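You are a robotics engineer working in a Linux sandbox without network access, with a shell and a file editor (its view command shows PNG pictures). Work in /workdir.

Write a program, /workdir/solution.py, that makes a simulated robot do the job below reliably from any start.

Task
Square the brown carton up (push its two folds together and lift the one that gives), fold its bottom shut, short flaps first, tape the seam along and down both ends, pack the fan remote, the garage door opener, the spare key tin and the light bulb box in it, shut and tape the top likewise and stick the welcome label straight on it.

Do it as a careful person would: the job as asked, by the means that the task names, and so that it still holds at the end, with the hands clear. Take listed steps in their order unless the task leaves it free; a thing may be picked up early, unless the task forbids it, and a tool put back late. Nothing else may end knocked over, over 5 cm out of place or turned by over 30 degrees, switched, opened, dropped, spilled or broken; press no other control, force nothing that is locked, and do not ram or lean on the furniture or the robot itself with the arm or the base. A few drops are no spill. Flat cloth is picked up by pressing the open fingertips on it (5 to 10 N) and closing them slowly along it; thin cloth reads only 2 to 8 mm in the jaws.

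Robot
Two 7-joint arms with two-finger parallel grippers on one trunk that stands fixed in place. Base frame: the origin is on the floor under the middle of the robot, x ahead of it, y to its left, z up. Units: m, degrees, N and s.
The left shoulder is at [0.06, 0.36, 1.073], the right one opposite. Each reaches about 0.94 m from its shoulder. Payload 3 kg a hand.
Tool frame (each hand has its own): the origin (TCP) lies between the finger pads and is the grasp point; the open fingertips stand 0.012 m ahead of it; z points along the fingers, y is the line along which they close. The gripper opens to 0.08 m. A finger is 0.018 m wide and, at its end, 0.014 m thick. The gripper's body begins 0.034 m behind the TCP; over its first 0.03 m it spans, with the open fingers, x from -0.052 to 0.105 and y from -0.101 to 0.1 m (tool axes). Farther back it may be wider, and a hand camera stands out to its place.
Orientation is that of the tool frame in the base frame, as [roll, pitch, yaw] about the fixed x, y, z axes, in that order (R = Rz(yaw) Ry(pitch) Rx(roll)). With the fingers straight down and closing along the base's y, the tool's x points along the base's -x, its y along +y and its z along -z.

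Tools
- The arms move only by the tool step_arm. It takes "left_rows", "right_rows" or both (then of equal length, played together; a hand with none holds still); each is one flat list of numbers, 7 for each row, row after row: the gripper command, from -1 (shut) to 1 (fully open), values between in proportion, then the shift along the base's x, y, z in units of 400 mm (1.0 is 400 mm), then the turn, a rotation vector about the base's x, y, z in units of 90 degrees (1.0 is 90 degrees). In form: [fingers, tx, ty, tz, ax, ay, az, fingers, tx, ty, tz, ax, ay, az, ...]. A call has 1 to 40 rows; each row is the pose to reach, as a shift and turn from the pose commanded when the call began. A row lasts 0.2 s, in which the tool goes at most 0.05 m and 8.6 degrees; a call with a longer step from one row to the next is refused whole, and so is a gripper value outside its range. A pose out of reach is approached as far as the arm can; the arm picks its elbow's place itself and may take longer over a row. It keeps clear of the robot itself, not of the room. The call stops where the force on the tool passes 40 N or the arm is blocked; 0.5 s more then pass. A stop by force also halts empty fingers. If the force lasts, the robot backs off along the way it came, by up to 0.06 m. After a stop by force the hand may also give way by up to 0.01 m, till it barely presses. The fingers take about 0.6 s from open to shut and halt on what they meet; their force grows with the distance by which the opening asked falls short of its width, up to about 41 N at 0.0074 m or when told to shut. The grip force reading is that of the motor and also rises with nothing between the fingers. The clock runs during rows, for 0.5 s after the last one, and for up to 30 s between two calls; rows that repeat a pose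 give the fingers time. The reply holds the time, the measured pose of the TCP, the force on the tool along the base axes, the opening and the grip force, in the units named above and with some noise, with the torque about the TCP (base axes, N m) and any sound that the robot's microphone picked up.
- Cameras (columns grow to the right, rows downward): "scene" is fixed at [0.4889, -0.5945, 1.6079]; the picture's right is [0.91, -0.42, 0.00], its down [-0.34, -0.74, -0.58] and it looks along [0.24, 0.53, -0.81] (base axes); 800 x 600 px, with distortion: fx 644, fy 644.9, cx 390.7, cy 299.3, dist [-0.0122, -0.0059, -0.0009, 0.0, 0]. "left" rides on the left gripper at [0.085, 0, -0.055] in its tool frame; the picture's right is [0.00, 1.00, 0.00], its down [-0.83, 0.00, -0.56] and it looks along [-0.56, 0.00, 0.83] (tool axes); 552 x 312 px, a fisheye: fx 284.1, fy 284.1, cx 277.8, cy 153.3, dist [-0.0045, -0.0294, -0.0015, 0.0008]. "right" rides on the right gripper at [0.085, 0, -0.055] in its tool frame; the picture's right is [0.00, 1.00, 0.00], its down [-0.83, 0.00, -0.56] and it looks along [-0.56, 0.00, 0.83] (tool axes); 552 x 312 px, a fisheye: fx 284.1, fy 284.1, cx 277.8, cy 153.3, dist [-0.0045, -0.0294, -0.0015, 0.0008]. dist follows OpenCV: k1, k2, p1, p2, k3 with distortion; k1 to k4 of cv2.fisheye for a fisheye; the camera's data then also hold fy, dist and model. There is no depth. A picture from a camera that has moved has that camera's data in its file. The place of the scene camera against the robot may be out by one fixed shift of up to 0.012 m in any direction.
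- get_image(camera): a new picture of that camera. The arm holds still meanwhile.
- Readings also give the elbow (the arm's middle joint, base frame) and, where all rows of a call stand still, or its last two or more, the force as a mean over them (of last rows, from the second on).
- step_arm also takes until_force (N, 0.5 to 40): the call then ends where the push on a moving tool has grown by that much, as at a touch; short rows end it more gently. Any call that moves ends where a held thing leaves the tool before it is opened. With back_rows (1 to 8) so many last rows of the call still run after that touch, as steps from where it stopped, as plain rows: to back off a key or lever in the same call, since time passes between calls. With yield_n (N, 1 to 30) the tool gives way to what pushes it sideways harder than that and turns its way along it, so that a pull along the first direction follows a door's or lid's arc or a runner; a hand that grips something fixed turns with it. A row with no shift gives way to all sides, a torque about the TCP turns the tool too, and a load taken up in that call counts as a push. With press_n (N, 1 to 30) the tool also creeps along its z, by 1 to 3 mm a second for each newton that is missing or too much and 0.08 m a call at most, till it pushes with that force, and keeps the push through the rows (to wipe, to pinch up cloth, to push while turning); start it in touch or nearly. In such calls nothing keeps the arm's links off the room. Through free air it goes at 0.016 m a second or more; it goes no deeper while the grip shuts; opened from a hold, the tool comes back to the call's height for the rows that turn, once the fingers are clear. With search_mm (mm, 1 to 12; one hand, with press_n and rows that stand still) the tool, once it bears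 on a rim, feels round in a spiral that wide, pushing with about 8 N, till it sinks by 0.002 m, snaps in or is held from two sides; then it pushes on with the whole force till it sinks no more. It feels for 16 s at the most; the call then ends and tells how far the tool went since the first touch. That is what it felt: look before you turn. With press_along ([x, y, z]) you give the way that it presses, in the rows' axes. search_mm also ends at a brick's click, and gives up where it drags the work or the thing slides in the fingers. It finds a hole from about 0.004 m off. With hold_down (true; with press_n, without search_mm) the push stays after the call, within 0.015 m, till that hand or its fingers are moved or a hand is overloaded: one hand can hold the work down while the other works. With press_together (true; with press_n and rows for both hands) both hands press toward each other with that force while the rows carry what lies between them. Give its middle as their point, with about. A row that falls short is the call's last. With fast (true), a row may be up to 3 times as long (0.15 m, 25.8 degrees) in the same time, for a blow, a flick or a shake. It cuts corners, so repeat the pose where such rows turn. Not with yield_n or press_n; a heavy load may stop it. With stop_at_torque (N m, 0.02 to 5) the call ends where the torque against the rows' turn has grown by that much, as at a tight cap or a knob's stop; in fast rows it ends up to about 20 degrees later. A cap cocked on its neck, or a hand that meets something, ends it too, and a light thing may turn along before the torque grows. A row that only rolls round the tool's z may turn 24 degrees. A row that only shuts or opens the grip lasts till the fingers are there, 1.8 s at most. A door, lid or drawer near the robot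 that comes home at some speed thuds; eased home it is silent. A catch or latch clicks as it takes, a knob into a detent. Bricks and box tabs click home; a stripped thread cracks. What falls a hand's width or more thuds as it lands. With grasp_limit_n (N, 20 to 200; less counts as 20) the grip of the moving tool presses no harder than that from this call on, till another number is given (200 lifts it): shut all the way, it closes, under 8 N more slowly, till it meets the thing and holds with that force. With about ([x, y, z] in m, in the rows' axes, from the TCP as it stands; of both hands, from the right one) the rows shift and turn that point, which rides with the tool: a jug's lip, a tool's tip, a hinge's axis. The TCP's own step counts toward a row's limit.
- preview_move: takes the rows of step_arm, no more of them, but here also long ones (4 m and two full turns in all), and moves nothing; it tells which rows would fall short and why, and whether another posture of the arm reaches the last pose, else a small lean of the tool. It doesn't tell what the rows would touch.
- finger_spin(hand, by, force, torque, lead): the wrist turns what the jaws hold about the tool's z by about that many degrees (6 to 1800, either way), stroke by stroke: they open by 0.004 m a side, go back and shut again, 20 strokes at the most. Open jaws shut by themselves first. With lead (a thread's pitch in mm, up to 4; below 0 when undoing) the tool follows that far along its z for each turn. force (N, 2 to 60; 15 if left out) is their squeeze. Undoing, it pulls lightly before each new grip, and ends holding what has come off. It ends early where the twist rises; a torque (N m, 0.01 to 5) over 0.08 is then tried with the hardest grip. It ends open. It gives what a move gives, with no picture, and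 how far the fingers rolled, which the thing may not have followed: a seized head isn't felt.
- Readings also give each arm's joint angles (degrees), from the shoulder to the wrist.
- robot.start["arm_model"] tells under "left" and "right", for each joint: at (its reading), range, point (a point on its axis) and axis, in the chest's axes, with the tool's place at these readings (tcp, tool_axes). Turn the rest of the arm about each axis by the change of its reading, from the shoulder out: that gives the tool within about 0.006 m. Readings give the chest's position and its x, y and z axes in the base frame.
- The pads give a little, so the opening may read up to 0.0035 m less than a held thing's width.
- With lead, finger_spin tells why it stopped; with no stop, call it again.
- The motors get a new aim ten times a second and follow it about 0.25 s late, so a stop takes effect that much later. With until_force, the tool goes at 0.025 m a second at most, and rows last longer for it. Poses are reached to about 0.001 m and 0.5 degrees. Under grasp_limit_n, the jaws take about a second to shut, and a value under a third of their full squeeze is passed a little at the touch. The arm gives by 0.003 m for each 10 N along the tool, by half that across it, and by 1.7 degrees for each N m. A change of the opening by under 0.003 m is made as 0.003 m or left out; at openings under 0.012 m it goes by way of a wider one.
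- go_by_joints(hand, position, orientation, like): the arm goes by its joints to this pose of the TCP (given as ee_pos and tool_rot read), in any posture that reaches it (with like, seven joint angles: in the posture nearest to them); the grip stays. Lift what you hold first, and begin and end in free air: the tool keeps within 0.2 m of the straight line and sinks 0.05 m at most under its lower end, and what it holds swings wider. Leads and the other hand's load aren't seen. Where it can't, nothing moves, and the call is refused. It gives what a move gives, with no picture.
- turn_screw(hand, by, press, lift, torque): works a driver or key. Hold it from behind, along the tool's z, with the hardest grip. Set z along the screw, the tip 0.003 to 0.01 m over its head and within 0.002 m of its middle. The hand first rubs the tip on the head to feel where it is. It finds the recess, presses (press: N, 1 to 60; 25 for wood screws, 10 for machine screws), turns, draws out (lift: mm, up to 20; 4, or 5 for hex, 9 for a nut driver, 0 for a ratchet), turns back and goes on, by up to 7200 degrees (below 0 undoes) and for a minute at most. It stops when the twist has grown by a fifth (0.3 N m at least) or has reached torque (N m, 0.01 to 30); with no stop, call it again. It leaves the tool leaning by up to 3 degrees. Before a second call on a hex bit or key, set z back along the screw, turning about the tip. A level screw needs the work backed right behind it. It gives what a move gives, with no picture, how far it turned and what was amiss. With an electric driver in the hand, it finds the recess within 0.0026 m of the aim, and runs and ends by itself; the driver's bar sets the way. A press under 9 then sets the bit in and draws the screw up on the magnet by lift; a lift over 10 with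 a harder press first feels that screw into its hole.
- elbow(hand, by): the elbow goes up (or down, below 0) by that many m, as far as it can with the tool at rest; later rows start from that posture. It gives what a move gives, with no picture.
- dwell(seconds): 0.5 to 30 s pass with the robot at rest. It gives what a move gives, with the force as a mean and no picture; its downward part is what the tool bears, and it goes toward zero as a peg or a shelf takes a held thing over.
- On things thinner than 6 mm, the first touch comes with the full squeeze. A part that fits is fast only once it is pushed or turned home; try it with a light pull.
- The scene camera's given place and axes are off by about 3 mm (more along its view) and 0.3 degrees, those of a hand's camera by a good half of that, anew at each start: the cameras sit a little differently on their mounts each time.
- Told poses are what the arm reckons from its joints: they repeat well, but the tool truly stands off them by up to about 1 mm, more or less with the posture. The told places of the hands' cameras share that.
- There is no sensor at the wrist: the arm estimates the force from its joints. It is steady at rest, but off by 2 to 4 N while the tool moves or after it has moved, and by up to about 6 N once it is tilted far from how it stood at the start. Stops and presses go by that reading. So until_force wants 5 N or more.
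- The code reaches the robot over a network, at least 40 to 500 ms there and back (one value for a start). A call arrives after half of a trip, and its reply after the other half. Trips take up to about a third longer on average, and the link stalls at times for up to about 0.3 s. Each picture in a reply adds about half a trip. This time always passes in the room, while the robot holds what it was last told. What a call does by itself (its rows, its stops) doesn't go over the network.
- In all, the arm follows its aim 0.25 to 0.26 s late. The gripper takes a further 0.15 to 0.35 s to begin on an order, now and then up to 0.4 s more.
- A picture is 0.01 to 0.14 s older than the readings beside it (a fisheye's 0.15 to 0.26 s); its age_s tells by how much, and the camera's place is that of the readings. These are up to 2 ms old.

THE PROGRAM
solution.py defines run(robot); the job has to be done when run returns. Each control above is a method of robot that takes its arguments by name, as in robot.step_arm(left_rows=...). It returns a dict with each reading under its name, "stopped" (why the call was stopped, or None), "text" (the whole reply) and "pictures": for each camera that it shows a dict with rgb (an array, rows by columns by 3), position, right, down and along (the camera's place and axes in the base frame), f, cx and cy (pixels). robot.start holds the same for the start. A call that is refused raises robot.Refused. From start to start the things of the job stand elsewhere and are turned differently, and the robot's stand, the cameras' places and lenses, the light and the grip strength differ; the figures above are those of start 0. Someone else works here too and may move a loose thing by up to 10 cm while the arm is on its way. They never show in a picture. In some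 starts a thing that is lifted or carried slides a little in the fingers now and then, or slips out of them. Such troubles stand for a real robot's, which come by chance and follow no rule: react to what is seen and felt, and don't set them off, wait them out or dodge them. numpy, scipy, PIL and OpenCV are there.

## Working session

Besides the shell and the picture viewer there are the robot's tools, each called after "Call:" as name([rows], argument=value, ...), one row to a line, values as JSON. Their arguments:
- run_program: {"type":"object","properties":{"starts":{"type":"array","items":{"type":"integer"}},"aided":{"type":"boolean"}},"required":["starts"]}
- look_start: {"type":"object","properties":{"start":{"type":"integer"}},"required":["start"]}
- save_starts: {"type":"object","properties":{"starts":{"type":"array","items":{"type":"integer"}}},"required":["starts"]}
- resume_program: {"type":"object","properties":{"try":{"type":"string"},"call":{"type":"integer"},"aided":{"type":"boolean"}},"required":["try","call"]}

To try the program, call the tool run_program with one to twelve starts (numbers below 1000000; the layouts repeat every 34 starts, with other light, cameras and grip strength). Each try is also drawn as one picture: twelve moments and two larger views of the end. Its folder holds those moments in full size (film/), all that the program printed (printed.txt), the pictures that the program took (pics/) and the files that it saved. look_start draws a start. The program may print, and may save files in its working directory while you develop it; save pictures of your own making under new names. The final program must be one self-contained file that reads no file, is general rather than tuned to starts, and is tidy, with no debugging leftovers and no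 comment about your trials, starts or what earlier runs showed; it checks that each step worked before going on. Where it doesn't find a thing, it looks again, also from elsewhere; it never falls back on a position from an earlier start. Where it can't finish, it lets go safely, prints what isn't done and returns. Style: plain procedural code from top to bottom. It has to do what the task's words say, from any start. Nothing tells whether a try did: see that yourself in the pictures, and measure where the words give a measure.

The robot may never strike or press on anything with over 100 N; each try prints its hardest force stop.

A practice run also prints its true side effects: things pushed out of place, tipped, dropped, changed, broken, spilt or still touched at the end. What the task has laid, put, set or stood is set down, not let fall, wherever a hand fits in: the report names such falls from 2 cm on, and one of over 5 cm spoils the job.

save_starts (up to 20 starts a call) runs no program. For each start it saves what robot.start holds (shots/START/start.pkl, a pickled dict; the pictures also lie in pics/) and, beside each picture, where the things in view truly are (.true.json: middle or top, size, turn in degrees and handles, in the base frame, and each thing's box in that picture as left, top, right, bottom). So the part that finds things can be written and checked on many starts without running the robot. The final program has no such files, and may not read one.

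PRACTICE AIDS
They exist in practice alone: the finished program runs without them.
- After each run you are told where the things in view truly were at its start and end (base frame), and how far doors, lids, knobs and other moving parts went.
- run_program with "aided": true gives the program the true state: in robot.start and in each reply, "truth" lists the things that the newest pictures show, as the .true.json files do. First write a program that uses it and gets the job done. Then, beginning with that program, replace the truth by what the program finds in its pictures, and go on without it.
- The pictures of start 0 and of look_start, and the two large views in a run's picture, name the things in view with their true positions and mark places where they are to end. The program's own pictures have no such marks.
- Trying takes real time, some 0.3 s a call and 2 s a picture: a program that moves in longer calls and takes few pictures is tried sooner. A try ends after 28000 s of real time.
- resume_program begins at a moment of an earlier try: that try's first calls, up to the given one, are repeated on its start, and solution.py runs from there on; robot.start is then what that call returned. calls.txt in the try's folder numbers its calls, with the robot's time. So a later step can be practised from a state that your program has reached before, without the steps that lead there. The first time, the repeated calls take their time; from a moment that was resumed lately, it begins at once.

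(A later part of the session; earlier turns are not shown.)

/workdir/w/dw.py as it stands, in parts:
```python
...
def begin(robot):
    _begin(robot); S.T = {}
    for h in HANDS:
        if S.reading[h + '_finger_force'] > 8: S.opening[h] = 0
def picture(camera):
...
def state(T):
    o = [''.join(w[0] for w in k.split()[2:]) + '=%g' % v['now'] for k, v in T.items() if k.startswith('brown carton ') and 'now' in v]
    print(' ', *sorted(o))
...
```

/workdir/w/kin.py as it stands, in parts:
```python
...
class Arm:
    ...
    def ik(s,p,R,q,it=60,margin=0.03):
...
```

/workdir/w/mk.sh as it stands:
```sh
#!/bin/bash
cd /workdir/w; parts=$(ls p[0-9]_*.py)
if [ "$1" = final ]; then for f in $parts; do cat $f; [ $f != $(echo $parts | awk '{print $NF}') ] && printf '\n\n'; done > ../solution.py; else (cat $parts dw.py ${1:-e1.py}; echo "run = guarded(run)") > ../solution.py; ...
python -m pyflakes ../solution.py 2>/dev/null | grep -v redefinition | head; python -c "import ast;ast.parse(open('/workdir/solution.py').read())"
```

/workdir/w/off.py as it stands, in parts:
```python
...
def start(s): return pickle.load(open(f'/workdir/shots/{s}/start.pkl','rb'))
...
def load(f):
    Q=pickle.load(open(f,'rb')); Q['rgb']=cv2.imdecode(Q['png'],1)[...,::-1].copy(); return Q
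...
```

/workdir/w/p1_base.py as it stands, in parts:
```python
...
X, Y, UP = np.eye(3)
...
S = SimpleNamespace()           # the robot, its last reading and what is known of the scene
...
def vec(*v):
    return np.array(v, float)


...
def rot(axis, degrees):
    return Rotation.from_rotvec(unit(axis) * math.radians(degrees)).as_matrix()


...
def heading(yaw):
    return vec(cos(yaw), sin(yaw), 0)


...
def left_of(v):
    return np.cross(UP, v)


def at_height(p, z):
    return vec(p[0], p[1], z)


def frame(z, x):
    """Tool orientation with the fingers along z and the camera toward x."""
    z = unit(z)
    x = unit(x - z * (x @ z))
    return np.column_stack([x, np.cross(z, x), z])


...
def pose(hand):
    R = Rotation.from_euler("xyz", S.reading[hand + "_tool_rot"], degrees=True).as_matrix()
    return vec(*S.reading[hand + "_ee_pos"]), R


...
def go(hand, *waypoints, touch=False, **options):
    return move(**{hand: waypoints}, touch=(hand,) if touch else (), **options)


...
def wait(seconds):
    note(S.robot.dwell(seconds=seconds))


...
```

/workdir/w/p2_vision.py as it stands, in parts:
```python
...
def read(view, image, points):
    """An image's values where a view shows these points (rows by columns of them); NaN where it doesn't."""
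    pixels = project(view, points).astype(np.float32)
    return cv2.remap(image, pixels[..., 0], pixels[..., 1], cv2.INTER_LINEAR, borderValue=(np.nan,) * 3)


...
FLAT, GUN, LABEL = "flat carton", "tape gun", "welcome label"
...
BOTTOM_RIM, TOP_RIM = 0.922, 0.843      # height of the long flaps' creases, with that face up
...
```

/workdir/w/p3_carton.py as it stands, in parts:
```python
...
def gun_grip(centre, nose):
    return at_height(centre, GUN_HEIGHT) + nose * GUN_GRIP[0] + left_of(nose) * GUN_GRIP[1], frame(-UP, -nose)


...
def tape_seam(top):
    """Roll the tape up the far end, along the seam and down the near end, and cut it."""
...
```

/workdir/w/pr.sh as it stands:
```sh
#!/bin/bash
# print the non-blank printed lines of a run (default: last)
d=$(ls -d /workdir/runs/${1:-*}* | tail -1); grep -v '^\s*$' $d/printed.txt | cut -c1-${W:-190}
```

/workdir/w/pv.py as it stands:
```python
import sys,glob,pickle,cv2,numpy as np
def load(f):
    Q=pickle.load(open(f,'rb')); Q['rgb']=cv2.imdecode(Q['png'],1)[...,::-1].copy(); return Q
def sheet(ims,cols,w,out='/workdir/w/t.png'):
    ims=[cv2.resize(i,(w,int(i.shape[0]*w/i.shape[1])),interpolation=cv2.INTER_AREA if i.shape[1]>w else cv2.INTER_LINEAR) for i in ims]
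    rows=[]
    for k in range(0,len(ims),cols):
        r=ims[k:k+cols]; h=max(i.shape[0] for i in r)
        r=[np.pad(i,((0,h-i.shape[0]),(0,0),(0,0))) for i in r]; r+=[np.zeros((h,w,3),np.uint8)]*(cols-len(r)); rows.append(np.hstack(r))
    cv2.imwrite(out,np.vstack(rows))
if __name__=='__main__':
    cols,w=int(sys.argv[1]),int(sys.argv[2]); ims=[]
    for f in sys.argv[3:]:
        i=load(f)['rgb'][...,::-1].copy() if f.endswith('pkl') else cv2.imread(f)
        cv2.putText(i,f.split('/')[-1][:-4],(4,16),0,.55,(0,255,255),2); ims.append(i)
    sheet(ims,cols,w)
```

View /workdir/runs/074_start53/film.png

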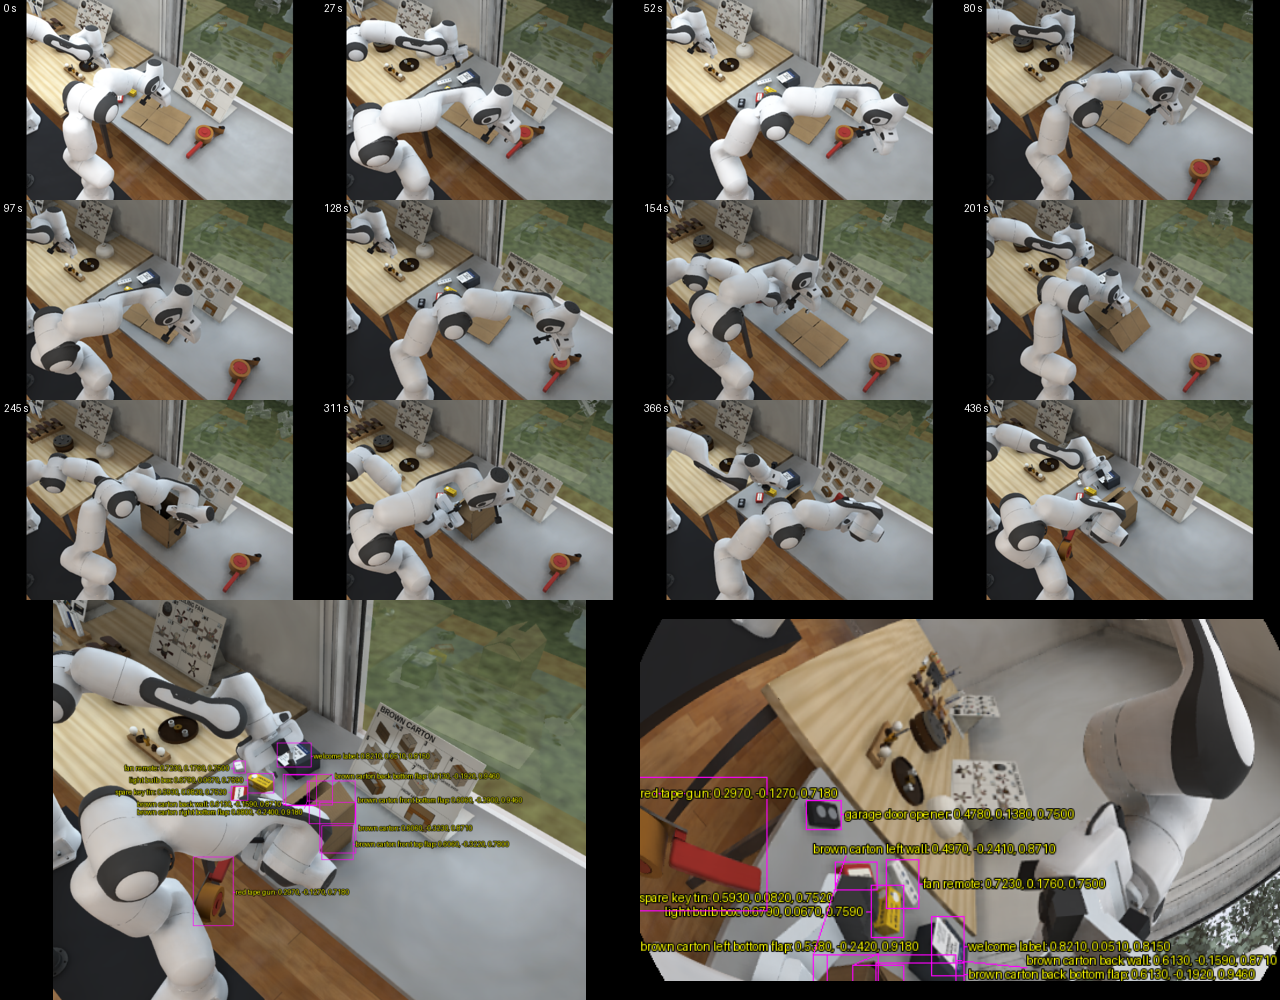

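```bash
cd /workdir; awk '$2>340' runs/074_start53/calls.txt | tr '\n' ';'; ls runs/074_start53/film; python - <<'E'
import pickle,glob
f=sorted(glob.glob('/workdir/runs/074_start53/v*.pkl'))[-1]
Q=pickle.load(open(f,'rb')); print(f)
for k,v in Q['truth'].items():
    if 'gun' in k or 'tape' in k: print(v)
E
```

```text
150 340.2 s get_image;151 343.4 s step_arm;152 347.2 s step_arm;153 347.4 s get_image;154 350.1 s step_arm;155 351.8 s step_arm;156 353.2 s step_arm;157 354.7 s step_arm;158 361.1 s step_arm;159 366.5 s step_arm;160 368.3 s step_arm;161 370.2 s step_arm;162 372.3 s step_arm;163 373.6 s step_arm;164 376.1 s step_arm;165 380.1 s step_arm;166 382.6 s step_arm;167 386.7 s step_arm;168 389.1 s step_arm;169 392.4 s step_arm;170 396.5 s step_arm;171 398.2 s step_arm;172 399.3 s step_arm;173 400.7 s step_arm;174 405.0 s step_arm;175 407.5 s step_arm;176 416.9 s step_arm;177 421.6 s step_arm;178 425.7 s step_arm;179 426.9 s step_arm;180 429.2 s step_arm;181 432.8 s step_arm;182 434.1 s step_arm;183 436.0 s step_arm;00_0s.png
01_27s.png
02_52s.png
03_80s.png
04_97s.png
05_128s.png
06_154s.png
07_201s.png
08_245s.png
09_311s.png
10_366s.png
11_436s.png
/workdir/runs/074_start53/v034_right.pkl
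{'name': 'red tape gun', 'centre': [0.665, -0.802, 0.769], 'size': [0.307, 0.125, 0.058], 'yaw': 0.0, 'tilt': 0, 'foot_top_z': [0.74, 0.798], 'handles': [[0.571, -0.819, 0.769]]}
```

```bash
cd /workdir/w; cat >> dw.py <<'E'
def load(path, **k):
    vars(S).update(pickle.load(open('/workdir/runs/' + path, 'rb'))); vars(S).update(k)
def gg(tag='', cams=('right', 'scene')):
    T = {}
    for c in cams: picture(c); T.update(S.Tnow)
    p, R = pose('right'); v = T.get('red tape gun')
    if v: print('   GUN', tag, 'centre', ((vec(*v['centre']) - p) @ R * 1000).round(0) - (-40, 17.5, 0), 'handle', ((vec(*v['handles'][0]) - p) @ R * 1000).round(0) - (54, 0, 0), 'ff', S.reading['right_finger_force'], 'M', S.reading['right_moment'], end='')
    state(T)
E
cat > e1.py <<'E'
_rb = rb
def rb(tag='', *hs):
    _rb(tag, *hs)
    if tag.startswith(('run', 'feel', 'held')): gg(cams=('right', 'left', 'scene'))
def run(robot):
    begin(robot); load('074_start53/state3.pkl', box=(vec(.6026, -.2378, 0), heading(.1)), skew=2.5)
    gg('start')
    tape_seam(BOTTOM_RIM + .002)
E
./mk.sh
```

```text
(no output)
```

Call:
resume_program(try="074_start53", call=157, aided=true)

```text
start 53: the program ran to its end; ended at 434 s after 50 calls; force stops 0; side effects: ho carton back bottom is still touched; ho gun is still touched; picture: runs/075_start53/film.png
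truly, at the start (base frame, m): brown carton middle [0.634, -0.133, 0.742], turned -83.0 degrees; fan remote middle [0.723, 0.176, 0.75], turned -26.0 degrees; brown carton inside top [0.59, -0.139, 0.823], turned -83.0 degrees; garage door opener middle [0.478, 0.138, 0.75], turned 42.0 degrees; spare key tin middle [0.593, 0.082, 0.752], turned 43.0 degrees; light bulb box middle [0.679, 0.067, 0.759], turned -82.0 degrees; welcome label middle [0.821, 0.051, 0.815], turned -100.0 degrees; brown carton back bottom flap middle [0.564, -0.304, 0.751], turned to 0.0 degrees (shut 90.0, open 0.0); brown carton back wall middle [0.654, -0.292, 0.751], turned to 178.0 degrees (shut 90.0, open 0.0); brown carton right bottom flap middle [0.571, -0.333, 0.745], turned to -0.0 degrees (shut 90.0, open 0.0); brown carton right wall middle [0.658, -0.322, 0.745], turned to 2.0 degrees (shut 90.0, open 0.0); brown carton front bottom flap middle [0.543, -0.145, 0.742], turned to 0.0 degrees (shut 90.0, open 0.0); brown carton left bottom flap middle [0.543, -0.115, 0.748], turned to 0.0 degrees (shut 90.0, open 0.0); brown carton back top flap middle [0.745, -0.28, 0.751], turned to 0.0 degrees (shut 90.0, open 0.0); brown carton left wall middle [0.63, -0.103, 0.748], turned to 2.0 degrees (shut 90.0, open 0.0); brown carton front top flap middle [0.724, -0.122, 0.742], turned to 0.0 degrees (shut 90.0, open 0.0)
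truly, at the end (base frame, m): brown carton middle [0.602, -0.321, 0.871], turned -1.0 degrees; spare key tin middle [0.593, 0.082, 0.752], turned 43.0 degrees; welcome label middle [0.821, 0.051, 0.815], turned -100.0 degrees; brown carton back bottom flap middle [0.603, -0.198, 0.922], turned to 90.4 degrees (shut 90.0, open 0.0); red tape gun middle [0.417, -0.232, 1.029], turned 10.0 degrees; brown carton back wall middle [0.604, -0.157, 0.871], turned to 89.8 degrees (shut 90.0, open 0.0); brown carton left bottom flap middle [0.532, -0.237, 0.917], turned to 92.1 degrees (shut 90.0, open 0.0); brown carton front bottom flap middle [0.602, -0.288, 0.946], turned to 53.4 degrees (shut 90.0, open 0.0); brown carton right bottom flap middle [0.674, -0.24, 0.917], turned to 91.8 degrees (shut 90.0, open 0.0); brown carton left wall middle [0.491, -0.237, 0.871], turned to 90.2 degrees (shut 90.0, open 0.0); brown carton back top flap middle [0.604, -0.157, 0.78], turned to 0.5 degrees (shut 90.0, open 0.0); brown carton left top flap middle [0.491, -0.237, 0.784], turned to 0.0 degrees (shut 90.0, open 0.0); brown carton front top flap middle [0.602, -0.32, 0.78], turned to 1.3 degrees (shut 90.0, open 0.0); label feeder middle [0.846, 0.047, 0.777], turned -100.0 degrees
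truly, parts that move: brown carton back bottom flap turns from 90 (shut) to 0 (open) degrees: 0 at the start, 0 to 90.4 on the way, 90.4 at the end; brown carton back wall turns from 90 (shut) to 0 (open) degrees: 178 at the start, 45 to 178 on the way, 89.8 at the end; brown carton right bottom flap turns from 90 (shut) to 0 (open) degrees: -0 at the start, -0 to 151.7 on the way, 91.8 at the end; brown carton right wall turns from 90 (shut) to 0 (open) degrees: 2 at the start, 2 to 135 on the way, 90.3 at the end; brown carton front bottom flap turns from 90 (shut) to 0 (open) degrees: 0 at the start, -0.4 to 90.4 on the way, 53.4 at the end; brown carton left bottom flap turns from 90 (shut) to 0 (open) degrees: 0 at the start, 0 to 151 on the way, 92.1 at the end; brown carton back top flap turns from 90 (shut) to 0 (open) degrees: 0 at the start, -0.2 to 1.2 on the way, 0.5 at the end; brown carton left wall turns from 90 (shut) to 0 (open) degrees: 2 at the start, 2 to 135 on the way, 90.2 at the end
.8
FAILED Failed("the tape gun's roller doesn't meet the carton") ['run:1475', 'tape_seam:1034', 'feel:1007', 'need:29']
 t433 |l [0.573, -0.168, 0.938] F[-5.3, -0.8, 24.3] w0.0403 |r [0.368, -0.238, 1.027] F[-0.1, -0.8, 3.3] w0.0254
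  q [36, 33, 8, 98, 45, 31, -84] [-19, -11, 2, 162, 74, 99, -33]
```

```bash
cd /workdir; w/pr.sh 075 | grep -v ' pic '; ls runs/075_start53/*.pkl | xargs -n1 basename | tr '\n' ' '
```

```text
   GUN start centre [-1.  -0.5 10. ] handle [ -5.  -1. -14.] ff 23.5 M [-0.2, 0.15, -0.04] 
  q [21, -35, -10, 144, -6, 71, 15] [-31, 35, -2, 91, 70, 116, 48]
shut t381 |l [0.541, -0.239, 0.938] F[-2.4, -0.5, 19.5] w0.0283
  q [59, 42, -4, 82, -41, 48, -89] [-13, 44, 7, 81, 82, 93, 56]
feel -0.0014 t387 |l [0.541, -0.239, 0.938] F[-1.2, -1.1, 19.1] w0.0283 |r [0.759, -0.238, 1.052] F[3.7, -1.7, -3.2] w0.0221
   GUN  centre [-1.   1.5 10. ] handle [ -5.   1. -16.] ff 24.3 M [-0.09, -0.26, -0.2]  bbf=90.3 bw=89.7 fbf=90.3 lbf=90.6 ltf=0 lw=90.3 rbf=90.7 rw=90.3
run t391 |r [0.754, -0.237, 1.086] F[4.8, -0.4, -5.8] w0.0223
   GUN  centre [-1.   2.5 10. ] handle [ -6.   0. -16.] ff 24.5 M [0.08, -0.53, -0.16]  bbf=90.3 bw=89.7 fbf=90.3 lbf=90.6 ltf=0 lw=90.3 rbf=90.7 rw=90.3
run t395 |r [0.736, -0.237, 1.116] F[3.7, -1.2, 0.9] w0.0221
   GUN  centre [-2.   0.5  9. ] handle [ -6.   2. -16.] ff 23.6 M [0.23, 0.2, 0.31]  bbf=90.4 bw=89.7 fbf=90.3 lbf=90.8 ltf=0 lw=90.3 rbf=90.8 rw=90.3
feel -0.0022 t400 |l [0.541, -0.239, 0.938] F[-2.2, -0.7, 20.1] w0.0283 |r [0.736, -0.237, 1.116] F[1.0, -1.2, 2.6] w0.0221
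   GUN  centre [-2.   1.5 11. ] handle [ -6.   2. -17.] ff 23.7 M [0.35, 0.4, 0.05]  bbf=90.4 bw=89.7 fbf=90.4 lbf=91.6 ltf=0 lw=90.3 rbf=91.6 rw=90.3
run t402 |r [0.699, -0.238, 1.114] F[3.1, -0.9, 6.3] w0.0221
   GUN  centre [-2.   0.5 11. ] handle [ -6.   2. -17.] ff 24.6 M [0.6, 0.32, 0.05]  bbf=90.4 bw=89.7 fbf=90.4 lbf=92.1 ltf=0 lw=90.3 rbf=92 rw=90.3
held t412 |l [0.573, -0.168, 0.938] F[-5.5, -0.3, 24.4] w0.0401
   GUN  centre [-1.   1.5 11. ] handle [ -6.   2. -17.] ff 24.2 M [0.43, 0.35, 0.22]  bbf=90.4 btf=0.4 bw=89.7 fbf=53.4 ftf=1.4 lbf=92.1 ltf=0 lw=90.3 rbf=91.9 rw=90.3
  q [36, 33, 8, 99, 45, 31, -84] [-15, 27, 8, 99, 83, 95, 55]
run t423 |r [0.391, -0.239, 1.081] F[0.2, -1.7, 0.0] w0.0235
   GUN  centre [-5.   5.5  7. ] handle [-8. -3. -9.] ff 24.1 M [0.24, -0.18, 0.01]  bbf=90.4 btf=0.4 bw=89.8 fbf=53.4 ftf=1.4 lbf=92.1 ltf=0 lw=90.2 rbf=91.8
  q [36, 33, 8, 99, 45, 31, -84] [-20, -17, 3, 158, 77, 101, -8]
run t428 |r [0.333, -0.239, 1.026] F[0.5, -0.9, 3.2] w0.0254
   GUN  centre [-2.   8.5  7. ] handle [-8. -8. -9.] ff 23.3 M [0.18, -0.79, 0.06]  bbf=90.4 btf=0.4 bw=89.8 fbf=53.4 ftf=1.4 ltf=0 lw=90.2 rbf=91.8
  q [36, 33, 8, 99, 45, 31, -84] [-21, -16, 0, 167, 72, 100, -33]
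feel -0.0330 t433 |l [0.573, -0.168, 0.938] F[-5.3, -0.8, 24.3] w0.0403 |r [0.368, -0.238, 1.027] F[-0.1, -0.8, 3.3] w0.0254
   GUN  centre [-2.   8.5  6. ] handle [-8. -8. -9.] ff 24.5 M [0.26, -0.82, -0.16]  bbf=90.4 btf=0.5 bw=89.8 fbf=53.4 ftf=1.3 lbf=92.1 ltf=0 lw=90.2 rbf=91.8
FAILED Failed("the tape gun's roller doesn't meet the carton") ['run:1475', 'tape_seam:1034', 'feel:1007', 'need:29']
 t433 |l [0.573, -0.168, 0.938] F[-5.3, -0.8, 24.3] w0.0403 |r [0.368, -0.238, 1.027] F[-0.1, -0.8, 3.3] w0.0254
  q [36, 33, 8, 98, 45, 31, -84] [-19, -11, 2, 162, 74, 99, -33]
v001_right.pkl v002_scene.pkl v003_right.pkl v004_left.pkl v005_scene.pkl v006_right.pkl v007_left.pkl v008_scene.pkl v009_right.pkl v010_left.pkl v011_scene.pkl v012_right.pkl v013_left.pkl v014_scene.pkl v015_right.pkl v016_left.pkl v017_scene.pkl v018_right.pkl v019_left.pkl v020_scene.pkl v021_right.pkl v022_left.pkl v023_scene.pkl v024_right.pkl v025_left.pkl v026_scene.pkl v027_right.pkl v028_left.pkl v029_scene.pkl 
```

```bash
cd /workdir; grep -h -o -E "(finger_force|ff|grip force)[ :=]*[0-9.]+" runs/*/printed.txt | sort | uniq -c | sort -k3 -n | tail; grep -l -E "finger_force| ff" runs/*/printed.txt; grep -h -E "w0.02[0-9]* *f|f[0-9.]+" runs/0[0-3]*/printed.txt | head -5 | cut -c1-200; cd runs/075_start53; python ../../w/pv.py 2 640 v001_right.pkl v002_scene.pkl v016_left.pkl v019_left.pkl
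```

```text
      1 ff 23.3
      1 ff 23.5
      1 ff 23.6
      1 ff 23.7
      1 ff 24.1
      1 ff 24.2
      1 ff 24.3
      2 ff 24.5
      1 ff 24.6
      1 finger_force: 37.7
runs/004_start1/printed.txt
runs/071_start30/printed.txt
runs/075_start53/printed.txt
  [f20] C[0.577, -0.194, 0.871] y-85.0 t90 bbf=0 btf=3.3 bw=92 fbf=0.3 ftf=-6.3 lbf=64 lw=88 rbf=66 rw=88
  [f50] C[0.577, -0.194, 0.871] y-85.0 t90 bbf=0 bw=92 fbf=0.3 ftf=-6.3 lbf=64 ltf=0.3 lw=88 rbf=66 rw=88
  [f88] C[0.576, -0.195, 0.871] y-85.0 t90 bbf=0 bw=91.9 fbf=0.3 ftf=-6.5 lbf=66.2 ltf=0.3 lw=88.1 rbf=69.5 rw=88.1
  [f0] C[0.521, -0.198, 0.871] y-85.0 t90 bbf=1 bw=92.3 fbf=0.1 ftf=0.7 lbf=64 ltf=0 lw=87.7 rbf=66.2 rw=87.7
  [f4] C[0.52, -0.199, 0.871] y-85.0 t89 bbf=3.9 bw=91 fbf=0.1 ftf=0.2 lbf=64 lw=89 rbf=66.2 rtf=-0 rw=89
```

View /workdir/w/t.png

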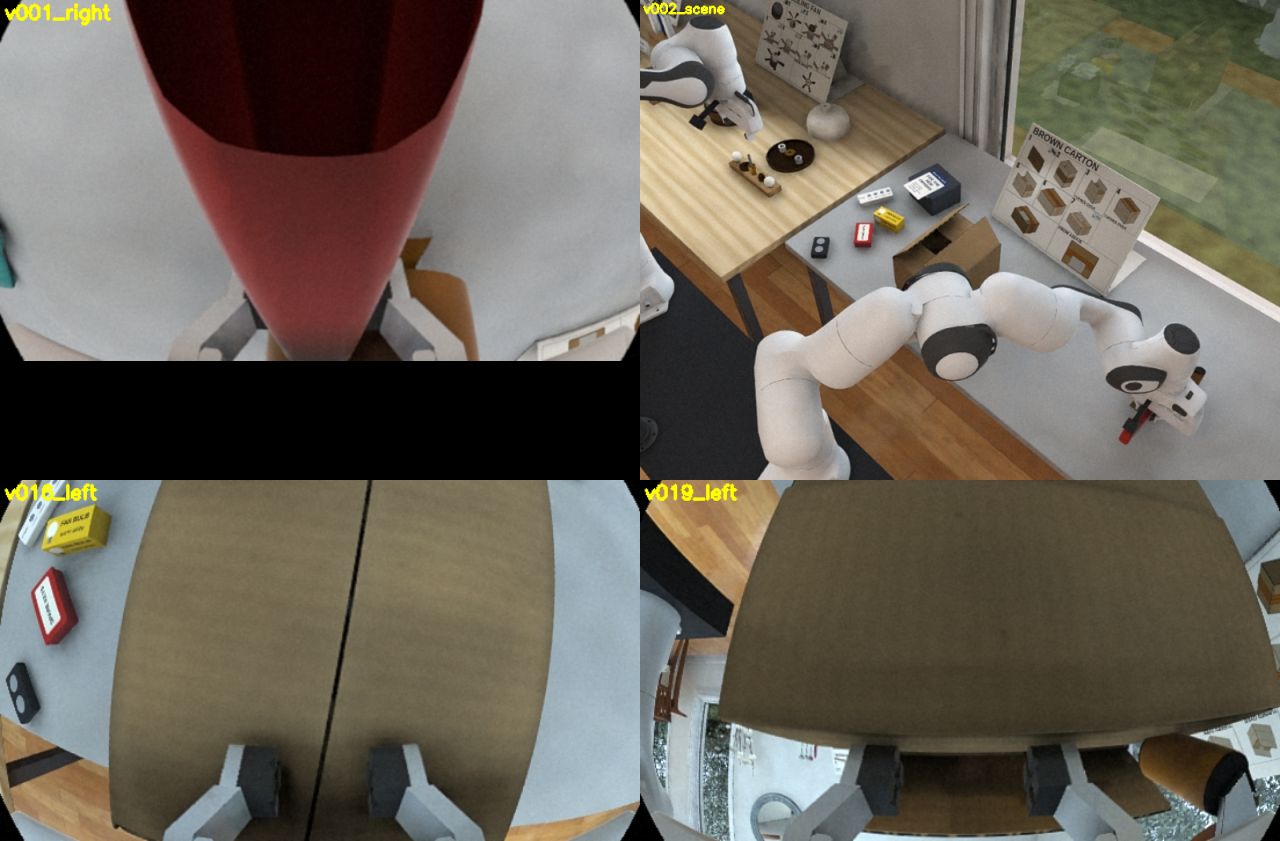

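```bash
cd /workdir/w; cat > e1.py <<'E'
def run(robot):
    begin(robot); load('074_start41/state1.pkl')
    gg('start'); rb()
    p, R = gun_grip(*S.parking)
    a = at_height(S.aim["right"][0], 0.95)
    go("right", (a,), may_stop=True); gg('up'); rb('', 'right')
    for k in (.33, .66, 1):
        go('right', (a + (at_height(p, .95) - a) * k, R), may_stop=True); gg(k); rb('', 'right')
    wait(2); gg('wait'); rb('', 'right')
    go('right', (p + UP * .06,), may_stop=True); gg('down'); rb('', 'right')
E
./mk.sh
```

```text
(no output)
```

Call:
resume_program(try="074_start41", call=31, aided=true)

```text
start 41: the program ran to its end; ended at 81 s after 20 calls; force stops 0; side effects: none; picture: runs/076_start41/film.png
truly, at the start (base frame, m): brown carton middle [0.623, -0.146, 0.742], turned -88.0 degrees; fan remote middle [0.596, 0.063, 0.75], turned 22.0 degrees; brown carton inside top [0.579, -0.147, 0.823], turned -88.0 degrees; garage door opener middle [0.548, 0.169, 0.75], turned -150.0 degrees; spare key tin middle [0.73, 0.066, 0.752], turned -86.0 degrees; light bulb box middle [0.654, 0.186, 0.759], turned 45.0 degrees; welcome label middle [0.809, 0.13, 0.815], turned -90.0 degrees; brown carton back bottom flap middle [0.537, -0.308, 0.751], turned to 0.0 degrees (shut 90.0, open 0.0); brown carton back wall middle [0.628, -0.306, 0.751], turned to 178.0 degrees (shut 90.0, open 0.0); brown carton right bottom flap middle [0.541, -0.338, 0.745], turned to -0.0 degrees (shut 90.0, open 0.0); brown carton right wall middle [0.629, -0.336, 0.745], turned to 2.0 degrees (shut 90.0, open 0.0); brown carton front bottom flap middle [0.532, -0.149, 0.742], turned to 0.0 degrees (shut 90.0, open 0.0); brown carton left bottom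 flap middle [0.535, -0.118, 0.748], turned to 0.0 degrees (shut 90.0, open 0.0); brown carton left wall middle [0.622, -0.116, 0.748], turned to 2.0 degrees (shut 90.0, open 0.0); brown carton back top flap middle [0.719, -0.303, 0.751], turned to 0.0 degrees (shut 90.0, open 0.0); globe bulb middle [0.58, 0.488, 0.772], turned -90.0 degrees
truly, at the end (base frame, m): brown carton middle [0.623, -0.146, 0.742], turned -88.0 degrees; fan remote middle [0.596, 0.063, 0.75], turned 22.0 degrees; brown carton inside top [0.579, -0.147, 0.823], turned -88.0 degrees; garage door opener middle [0.548, 0.169, 0.75], turned -150.0 degrees; spare key tin middle [0.73, 0.066, 0.752], turned -86.0 degrees; light bulb box middle [0.654, 0.186, 0.759], turned 45.0 degrees; welcome label middle [0.809, 0.13, 0.815], turned -90.0 degrees; red tape gun middle [0.66, -0.844, 0.769], turned 5.0 degrees; globe bulb middle [0.58, 0.488, 0.772], turned -90.0 degrees; finial nut middle [0.58, 0.532, 0.774], turned -90.0 degrees
truly, parts that move: brown carton back bottom flap turns from 90 (shut) to 0 (open) degrees: 0 at the start, 0 to 0 on the way, 0 at the end; brown carton back wall turns from 90 (shut) to 0 (open) degrees: 178 at the start, 178 to 178 on the way, 178 at the end; brown carton right bottom flap turns from 90 (shut) to 0 (open) degrees: -0 at the start, -0 to -0 on the way, -0 at the end; brown carton right wall turns from 90 (shut) to 0 (open) degrees: 2 at the start, 2 to 2 on the way, 2 at the end; brown carton front bottom flap turns from 90 (shut) to 0 (open) degrees: 0 at the start, 0 to 0 on the way, 0 at the end; brown carton left bottom flap turns from 90 (shut) to 0 (open) degrees: 0 at the start, 0 to 0 on the way, 0 at the end; brown carton left wall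 turns from 90 (shut) to 0 (open) degrees: 2 at the start, 2 to 2 on the way, 2 at the end; brown carton back top flap turns from 90 (shut) to 0 (open) degrees: 0 at the start, 0 to 0 on the way, 0 at the end
44.5 182. ] handle [ -1. -53. 182.] ff 29.2 M [0.04, -0.31, -0.07] 
 t78 |r [0.621, -0.816, 0.95] F[-1.6, -0.5, -0.9] w0.0
  pic 13 right
  pic 14 scene
   GUN down centre [  0.  -43.5  60. ] handle [ -3. -52.  60.] ff 29.4 M [0.01, 0.02, -0.16] 
 t80 |r [0.62, -0.818, 0.829] F[0.3, 0.3, 0.8] w0.0
```

```bash
cd /workdir; w/pr.sh | grep -v ' pic '
```

```text
   GUN start centre [2.  0.5 0. ] handle [2. 0. 0.] ff 38.4 M [0.04, 0.04, -0.13]  bbf=0 btf=0 bw=178 fbf=0 ftf=0 rbf=-0 rtf=-0 rw=2
 t65 |l [0.421, 0.299, 1.119] F[0.7, 2.5, -0.3] w0.0799 |r [0.629, -0.51, 0.829] F[-0.3, 0.3, -4.4] w0.0218
   GUN up centre [2.  0.5 1. ] handle [ 2. -0.  0.] ff 37.7 M [-0.1, 0.09, 0.01]  bbf=0 btf=0 bw=178 fbf=0 rbf=-0 rtf=-0 rw=2
 t68 |r [0.629, -0.51, 0.951] F[-0.3, 0.3, -5.4] w0.0218
   GUN 0.33 centre [3.  0.5 1. ] handle [ 3. -0.  0.] ff 38.0 M [-0.01, 0.04, -0.09]  bbf=0 btf=0 bw=178 rbf=-0 rtf=-0 rw=2
 t70 |r [0.627, -0.612, 0.95] F[0.5, 0.1, -3.8] w0.0218
   GUN 0.66 centre [ 3.  -1.5  1. ] handle [ 3. -1.  1.] ff 37.9 M [-0.15, -0.02, -0.16]  rbf=-0 rtf=-0 rw=2
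 t72 |r [0.623, -0.712, 0.95] F[-0.5, 1.8, -3.7] w0.0218
   STOP stopped in row 3 (right hand): the held thing left the tool; the commanded pose is now the measured one
   GUN 1 centre [  1.  -44.5 182. ] handle [ -1. -54. 181.] ff 29.4 M [0.08, -0.1, 0.0] 
 t74 |r [0.621, -0.816, 0.95] F[-1.2, -0.9, -0.1] w0.0
   GUN wait centre [  1.  -44.5 182. ] handle [ -1. -53. 182.] ff 29.2 M [0.04, -0.31, -0.07] 
 t78 |r [0.621, -0.816, 0.95] F[-1.6, -0.5, -0.9] w0.0
   GUN down centre [  0.  -43.5  60. ] handle [ -3. -52.  60.] ff 29.4 M [0.01, 0.02, -0.16] 
 t80 |r [0.62, -0.818, 0.829] F[0.3, 0.3, 0.8] w0.0
```

```bash
cd /workdir/runs/074_start41; grep -v '^\s*$' printed.txt | sed -n '/===== 4/,$p' | grep -E "pic |sure" | cut -c1-70 | paste -sd' ' | fold -w 220 | head -14; python ../../w/pv.py 2 640 v045_right.pkl v052_right.pkl v058_right.pkl v061_right.pkl
```

```text
  pic 40 left   pic 41 right   pic 42 left    locate spare key tin sure 0.96 [0.7287 0.067 ] -86.2 err [-1.3  1.    pic 43 left    locate spare key tin sure 0.99 [0.7072 0.0485] -86.2 err [0.2 0.5]    pic 44 right    loc
ate spare key tin sure 1.05 [ 0.6021 -0.1993] -0.2 err [2.1 0.7]   pic 45 right    locate spare key tin sure 1.00 [ 0.5997 -0.4388] 88.2 err [1.7 1.2]   pic 46 left   pic 47 right   pic 48 left    locate garage door open
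er sure 0.97 [0.5477 0.1686] -149.8 err [-0.   pic 49 right    locate garage door opener sure 0.96 [ 0.6014 -0.1989] 180.0 err [1.   pic 50 left   pic 51 right   pic 52 right    locate garage door opener sure 0.15 [ 0.60
03 -0.4303] -116.2 err [     locate garage door opener sure 0.15 [ 0.6003 -0.4303] -116.2 err [    pic 53 right    locate garage door opener sure 0.96 [ 0.6265 -0.1502] -179.3 err [    pic 54 left    locate garage door o
pener sure 0.96 [ 0.6252 -0.1496] -179.7 err [0   pic 55 right    locate garage door opener sure 0.00 [ 0.6158 -0.3686] -167.8 err [     locate garage door opener sure 0.00 [ 0.6158 -0.3686] -167.8 err [    pic 56 left  
 pic 57 right   pic 58 right    locate garage door opener sure 0.31 [ 0.6011 -0.3564] -89.4 err [ 0    locate garage door opener sure 0.31 [ 0.6011 -0.3564] -89.4 err [ 0   pic 59 left    locate garage door opener sure 0
.00 [ 0.5952 -0.2816] -6.0 err [-5.   pic 60 left    locate garage door opener sure 0.33 [0.7988 0.1461] -90.5 err [197.   pic 61 right    locate garage door opener sure 0.31 [ 0.6187 -0.3698] -171.7 err [    pic 62 left
    locate garage door opener sure 0.00 [0.853 0.044] 180.0 err [252. 4   pic 63 left    locate garage door opener sure 0.20 [0.806  0.1075] -16.3 err [205.   pic 64 right    locate garage door opener sure 0.23 [ 0.6009 
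-0.3864] -98.7 err [ -   pic 65 right    locate garage door opener sure 0.00 [ 0.837 -0.855] -48.0 err [ 236
```

```bash
cd /workdir/runs/074_start41; python ../../w/pv.py 2 640 v045_right.pkl v055_right.pkl v058_right.pkl v057_right.pkl
```

```text
(no output)
```

View /workdir/w/t.png

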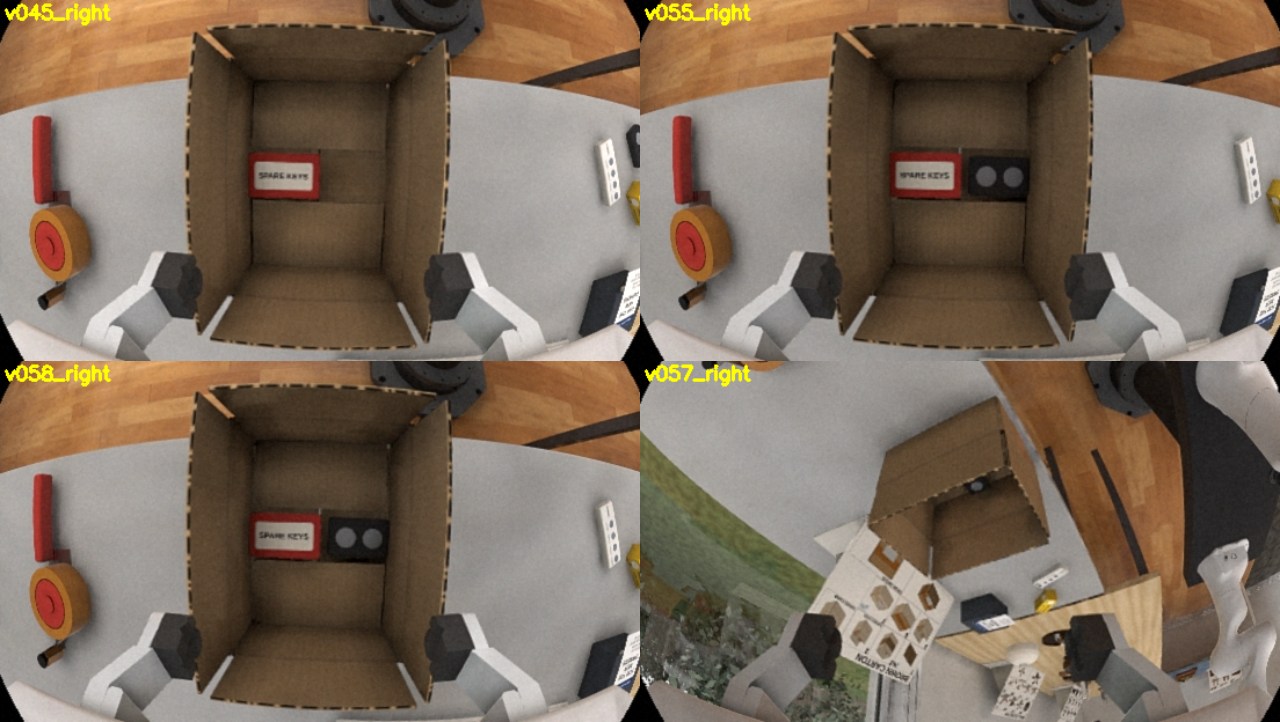

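```bash
cd /workdir; python - <<'E'
import json,glob,numpy as np
rows=[]
for s in range(34):
    T={}
    for f in glob.glob(f'shots/{s}/**/*.true.json',recursive=True):
        d=json.load(open(f)); d=d.get('things',d) if isinstance(d,dict) else d
        for x in d: T[x['name']]=x
    g=T.get('red tape gun'); b=[v for k,v in T.items() if 'board' in k or 'card' in k.lower() and 'carton' not in k]
    rows.append((s,g and (g['centre'][:2],g['yaw']),[(v['name'][:12],v['centre'][:2]) for v in b][:2]))
for r in rows: print(*r)
E
cat w/kin.py | head -60
```

```text
0 None []
1 None []
2 None []
3 None []
4 None []
5 None []
6 None []
7 None []
8 None []
9 None []
10 None []
11 None []
12 None []
13 None []
14 None []
15 None []
16 None []
17 None []
18 None []
19 None []
20 None []
21 None []
22 None []
23 None []
24 None []
25 None []
26 ([0.619, -0.513], 7.0) []
27 None []
28 None []
29 None []
30 ([0.636, -0.454], 17.0) []
31 None []
32 None []
33 None []
def rodr(a,t):
    c,s=math.cos(t),math.sin(t); x,y,z=a; C=1-c
    return A([[c+x*x*C,x*y*C-z*s,x*z*C+y*s],[y*x*C+z*s,c+y*y*C,y*z*C-x*s],[z*x*C-y*s,z*y*C+x*s,c+z*z*C]])
class Arm:
    def __init__(s,st,h):
        m=st['arm_model'][h]; c=A(st['chest position']); s.h=h
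        s.q0=np.radians(m['at']); s.lo,s.hi=np.radians(m['range']).T
        s.pt=A(m['point'])+c; s.ax=A([unit(a) for a in m['axis']]); s.tcp=A(m['tcp'])+c; s.R=A(m['tool_axes']).T
    def fk(s,q):
        R=np.eye(3); t=np.zeros(3); P=[];X=[]
        for i in range(7):
            P.append(R@s.pt[i]+t); X.append(R@s.ax[i])
            Ri=rodr(s.ax[i],q[i]-s.q0[i]); t=t+R@(s.pt[i]-Ri@s.pt[i]); R=R@Ri
        return R@s.tcp+t,R@s.R,A(P),A(X)
    def ik(s,p,R,q,it=60,margin=0.03):
        q=q.copy()
        for _ in range(it):
            p1,R1,P,X=s.fk(q)
            e=np.r_[p-p1,0.25*Rot.from_matrix(R@R1.T).as_rotvec()]
            n=np.linalg.norm(e)
            if n<3e-4: break
            J=np.vstack([np.cross(X,p1-P).T,0.25*X.T]); w=np.ones(7)
            for _ in range(3):
                Jw=J*w; dq=Jw.T@np.linalg.solve(Jw@Jw.T+4e-4*np.eye(6),e*min(1,0.1/n))
                bad=((q<=s.lo+margin+1e-6)&(dq<0))|((q>=s.hi-margin-1e-6)&(dq>0))
                if not bad.any(): break
                w[bad]=0
            q=np.clip(q+dq*min(1,0.3/max(1e-9,abs(dq).max())),s.lo+margin,s.hi-margin)
        return q,n
```

```bash
cd /workdir/w; head -8 kin.py; cat > k5.py <<'E'
import pickle,numpy as np
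from kin import Arm
exec(open('p1_base.py').read())
st=pickle.load(open('/workdir/shots/0/start.pkl','rb')); A=Arm(st,'right')
ROLLER=vec(-.1825,-.0335,0)
for gt,tilt,cx,cy,yaw in [(0,60,.605,-.24,0),(16,60,.605,-.24,0),(16,55,.605,-.24,0),(16,55,.62,-.24,0),(16,55,.63,-.25,0),(16,55,.615,-.24,5),(16,52,.62,-.24,0)]:
    al=heading(yaw); ac=left_of(al); out=[]
    for top in (.924,.845):
        c=vec(cx,cy,top); q=np.radians([-15,35,8,95,80,95,55])
        def gun(pl,t):
            R=frame(ac,UP)@rot(UP,-t); return pl-R@ROLLER,R@rot(Y,-gt)
        way=[(c+al*.134-UP*.055,0),(c+al*.11+UP*.01,0),(c+UP*.01,10),(c-al*.1+UP*.01,20),(c-al*.13+UP*.005,35),(c-al*.1295-UP*.014,tilt),(c-al*.122-UP*.058,tilt),(c-al*.16-UP*.058,30)]
        r=[]
        for pl,t in way:
            q,n=A.ik(*gun(pl,t),q,200); r.append((int(np.degrees(q[3])),round(n*1000)))
        out.append((r[0],r[5],r[6],np.degrees(q).round().astype(int).tolist()))
    print(gt,tilt,cx,cy,yaw,*out)
E
python k5.py
```

```text
def rodr(a,t):
    c,s=math.cos(t),math.sin(t); x,y,z=a; C=1-c
    return A([[c+x*x*C,x*y*C-z*s,x*z*C+y*s],[y*x*C+z*s,c+y*y*C,y*z*C-x*s],[z*x*C-y*s,z*y*C+x*s,c+z*z*C]])
class Arm:
    def __init__(s,st,h):
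        m=st['arm_model'][h]; c=A(st['chest position']); s.h=h
        s.q0=np.radians(m['at']); s.lo,s.hi=np.radians(m['range']).T
        s.pt=A(m['point'])+c; s.ax=A([unit(a) for a in m['axis']]); s.tcp=A(m['tcp'])+c; s.R=A(m['tool_axes']).TTraceback (most recent call last):
  File "/workdir/w/k5.py", line 4, in <module>
    st=pickle.load(open('/workdir/shots/0/start.pkl','rb')); A=Arm(st,'right')
                                                               ~~~^^^^^^^^^^^^
  File "/workdir/w/kin.py", line 6, in __init__
    m=st['arm_model'][h]; c=A(st['chest position']); s.h=h
                            ^
NameError: name 'A' is not defined
```

```bash
cd /workdir/w; sed -i "s/^from kin import Arm/import math\nfrom scipy.spatial.transform import Rotation as Rot\nA=np.array/; s/^exec(open('p1_base.py').read())/exec(open('p1_base.py').read()); exec(open('kin.py').read())/; s/A=Arm(st/arm=Arm(st/; s/A\.ik/arm.ik/" k5.py; python k5.py
```

```text
0 60 0.605 -0.24 0 ((79, 0), (167, 0), (164, 0), [-22, -11, 5, 160, 75, 100, 0]) ((77, 0), (163, 0), (159, 0), [-21, 4, 5, 157, 74, 95, -12])
16 60 0.605 -0.24 0 ((80, 0), (172, 20), (172, 11), [-62, -38, 46, 165, 88, 108, 7]) ((79, 0), (172, 9), (169, 0), [-78, -26, 67, 164, 90, 101, -7])
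16 55 0.605 -0.24 0 ((80, 0), (172, 11), (172, 4), [-56, -35, 41, 165, 86, 104, 7]) ((79, 0), (172, 4), (169, 0), [-62, -16, 51, 165, 85, 91, -6])
16 55 0.62 -0.24 0 ((75, 0), (172, 1), (170, 0), [-48, -28, 34, 163, 84, 97, 8]) ((74, 0), (170, 0), (166, 0), [-13, -8, 1, 162, 81, 79, -5])
16 55 0.63 -0.25 0 ((70, 0), (170, 0), (168, 0), [-14, -21, 0, 161, 77, 83, 9]) ((70, 0), (168, 0), (164, 0), [-13, -6, 1, 160, 80, 80, -5])
16 55 0.615 -0.24 5 ((71, 0), (168, 0), (167, 0), [-16, -20, -1, 160, 71, 88, 8]) ((71, 0), (167, 0), (163, 0), [-15, -6, -1, 159, 73, 83, -5])
16 52 0.62 -0.24 0 ((75, 0), (171, 0), (169, 0), [-13, -23, 1, 163, 78, 82, 9]) ((74, 0), (169, 0), (166, 0), [-13, -8, 1, 162, 81, 79, -5])
```

```bash
cd /workdir/w; cat off.py; cat s5.py | head -40
```

```text
import glob,json,pickle,sys,time
for f in sorted(glob.glob('/workdir/w/p[0-9]_*.py')): exec(compile(open(f).read(),f,'exec'))
np.set_printoptions(precision=4,suppress=True,linewidth=170)
def start(s): return pickle.load(open(f'/workdir/shots/{s}/start.pkl','rb'))
def tru(s):
    T={}
    for c in ['scene','left','right']:
        for t in json.load(open(f'/workdir/shots/{s}/pics/000_{c}.true.json'))['things']: T[t['name']]=t
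    return T
def load(f):
    Q=pickle.load(open(f,'rb')); Q['rgb']=cv2.imdecode(Q['png'],1)[...,::-1].copy(); return Q
def sheet(ims,cols,w,out='/workdir/w/t.png'):
    ims=[cv2.resize(i,(w,int(i.shape[0]*w/i.shape[1])),interpolation=cv2.INTER_AREA if i.shape[1]>w else cv2.INTER_LINEAR) for i in ims]
    rows=[]
    for k in range(0,len(ims),cols):
        r=ims[k:k+cols]; h=max(i.shape[0] for i in r)
        r=[np.pad(i,((0,h-i.shape[0]),(0,0),(0,0))) for i in r]; r+=[np.zeros((h,w,3),np.uint8)]*(cols-len(r)); rows.append(np.hstack(r))
    cv2.imwrite(out,np.vstack(rows))
dbg=lambda *a: None
err=lambda *a: ''
exec(open('/workdir/w/s4.py').read())
src=open('/workdir/w/dw.py').read()
exec(src[src.index('def box_true'):src.index('def see_box')]); exec(src[src.index('def skew_true'):src.index('def see_label')])
def groups(pat):
    for f in sorted(glob.glob(pat)):
        k=int(f.split('/v')[-1][:3]); g=[load(x) for j in (0,1,2) for x in glob.glob(f.split('/v0')[0]+'/v%03d_*'%(k+j))]
        T={}
        for q in g:
            if q['tag']==g[0]['tag']: T.update(q['truth'])
        yield f,[develop(q) for q in g[:2]],T
def draw(Q,parts,col,im=None):
    im=Q['rgb'][...,::-1].copy() if im is None else im
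    for part in parts:
        n=len(part)
        for i in range(n):
            for j in range(i):
                if n==8 and bin(i^j).count('1')==1: cv2.polylines(im,[(project(Q,np.linspace(part[i],part[j],8))*16).astype(np.int32)],False,col,1,cv2.LINE_AA,4)
    return im
```

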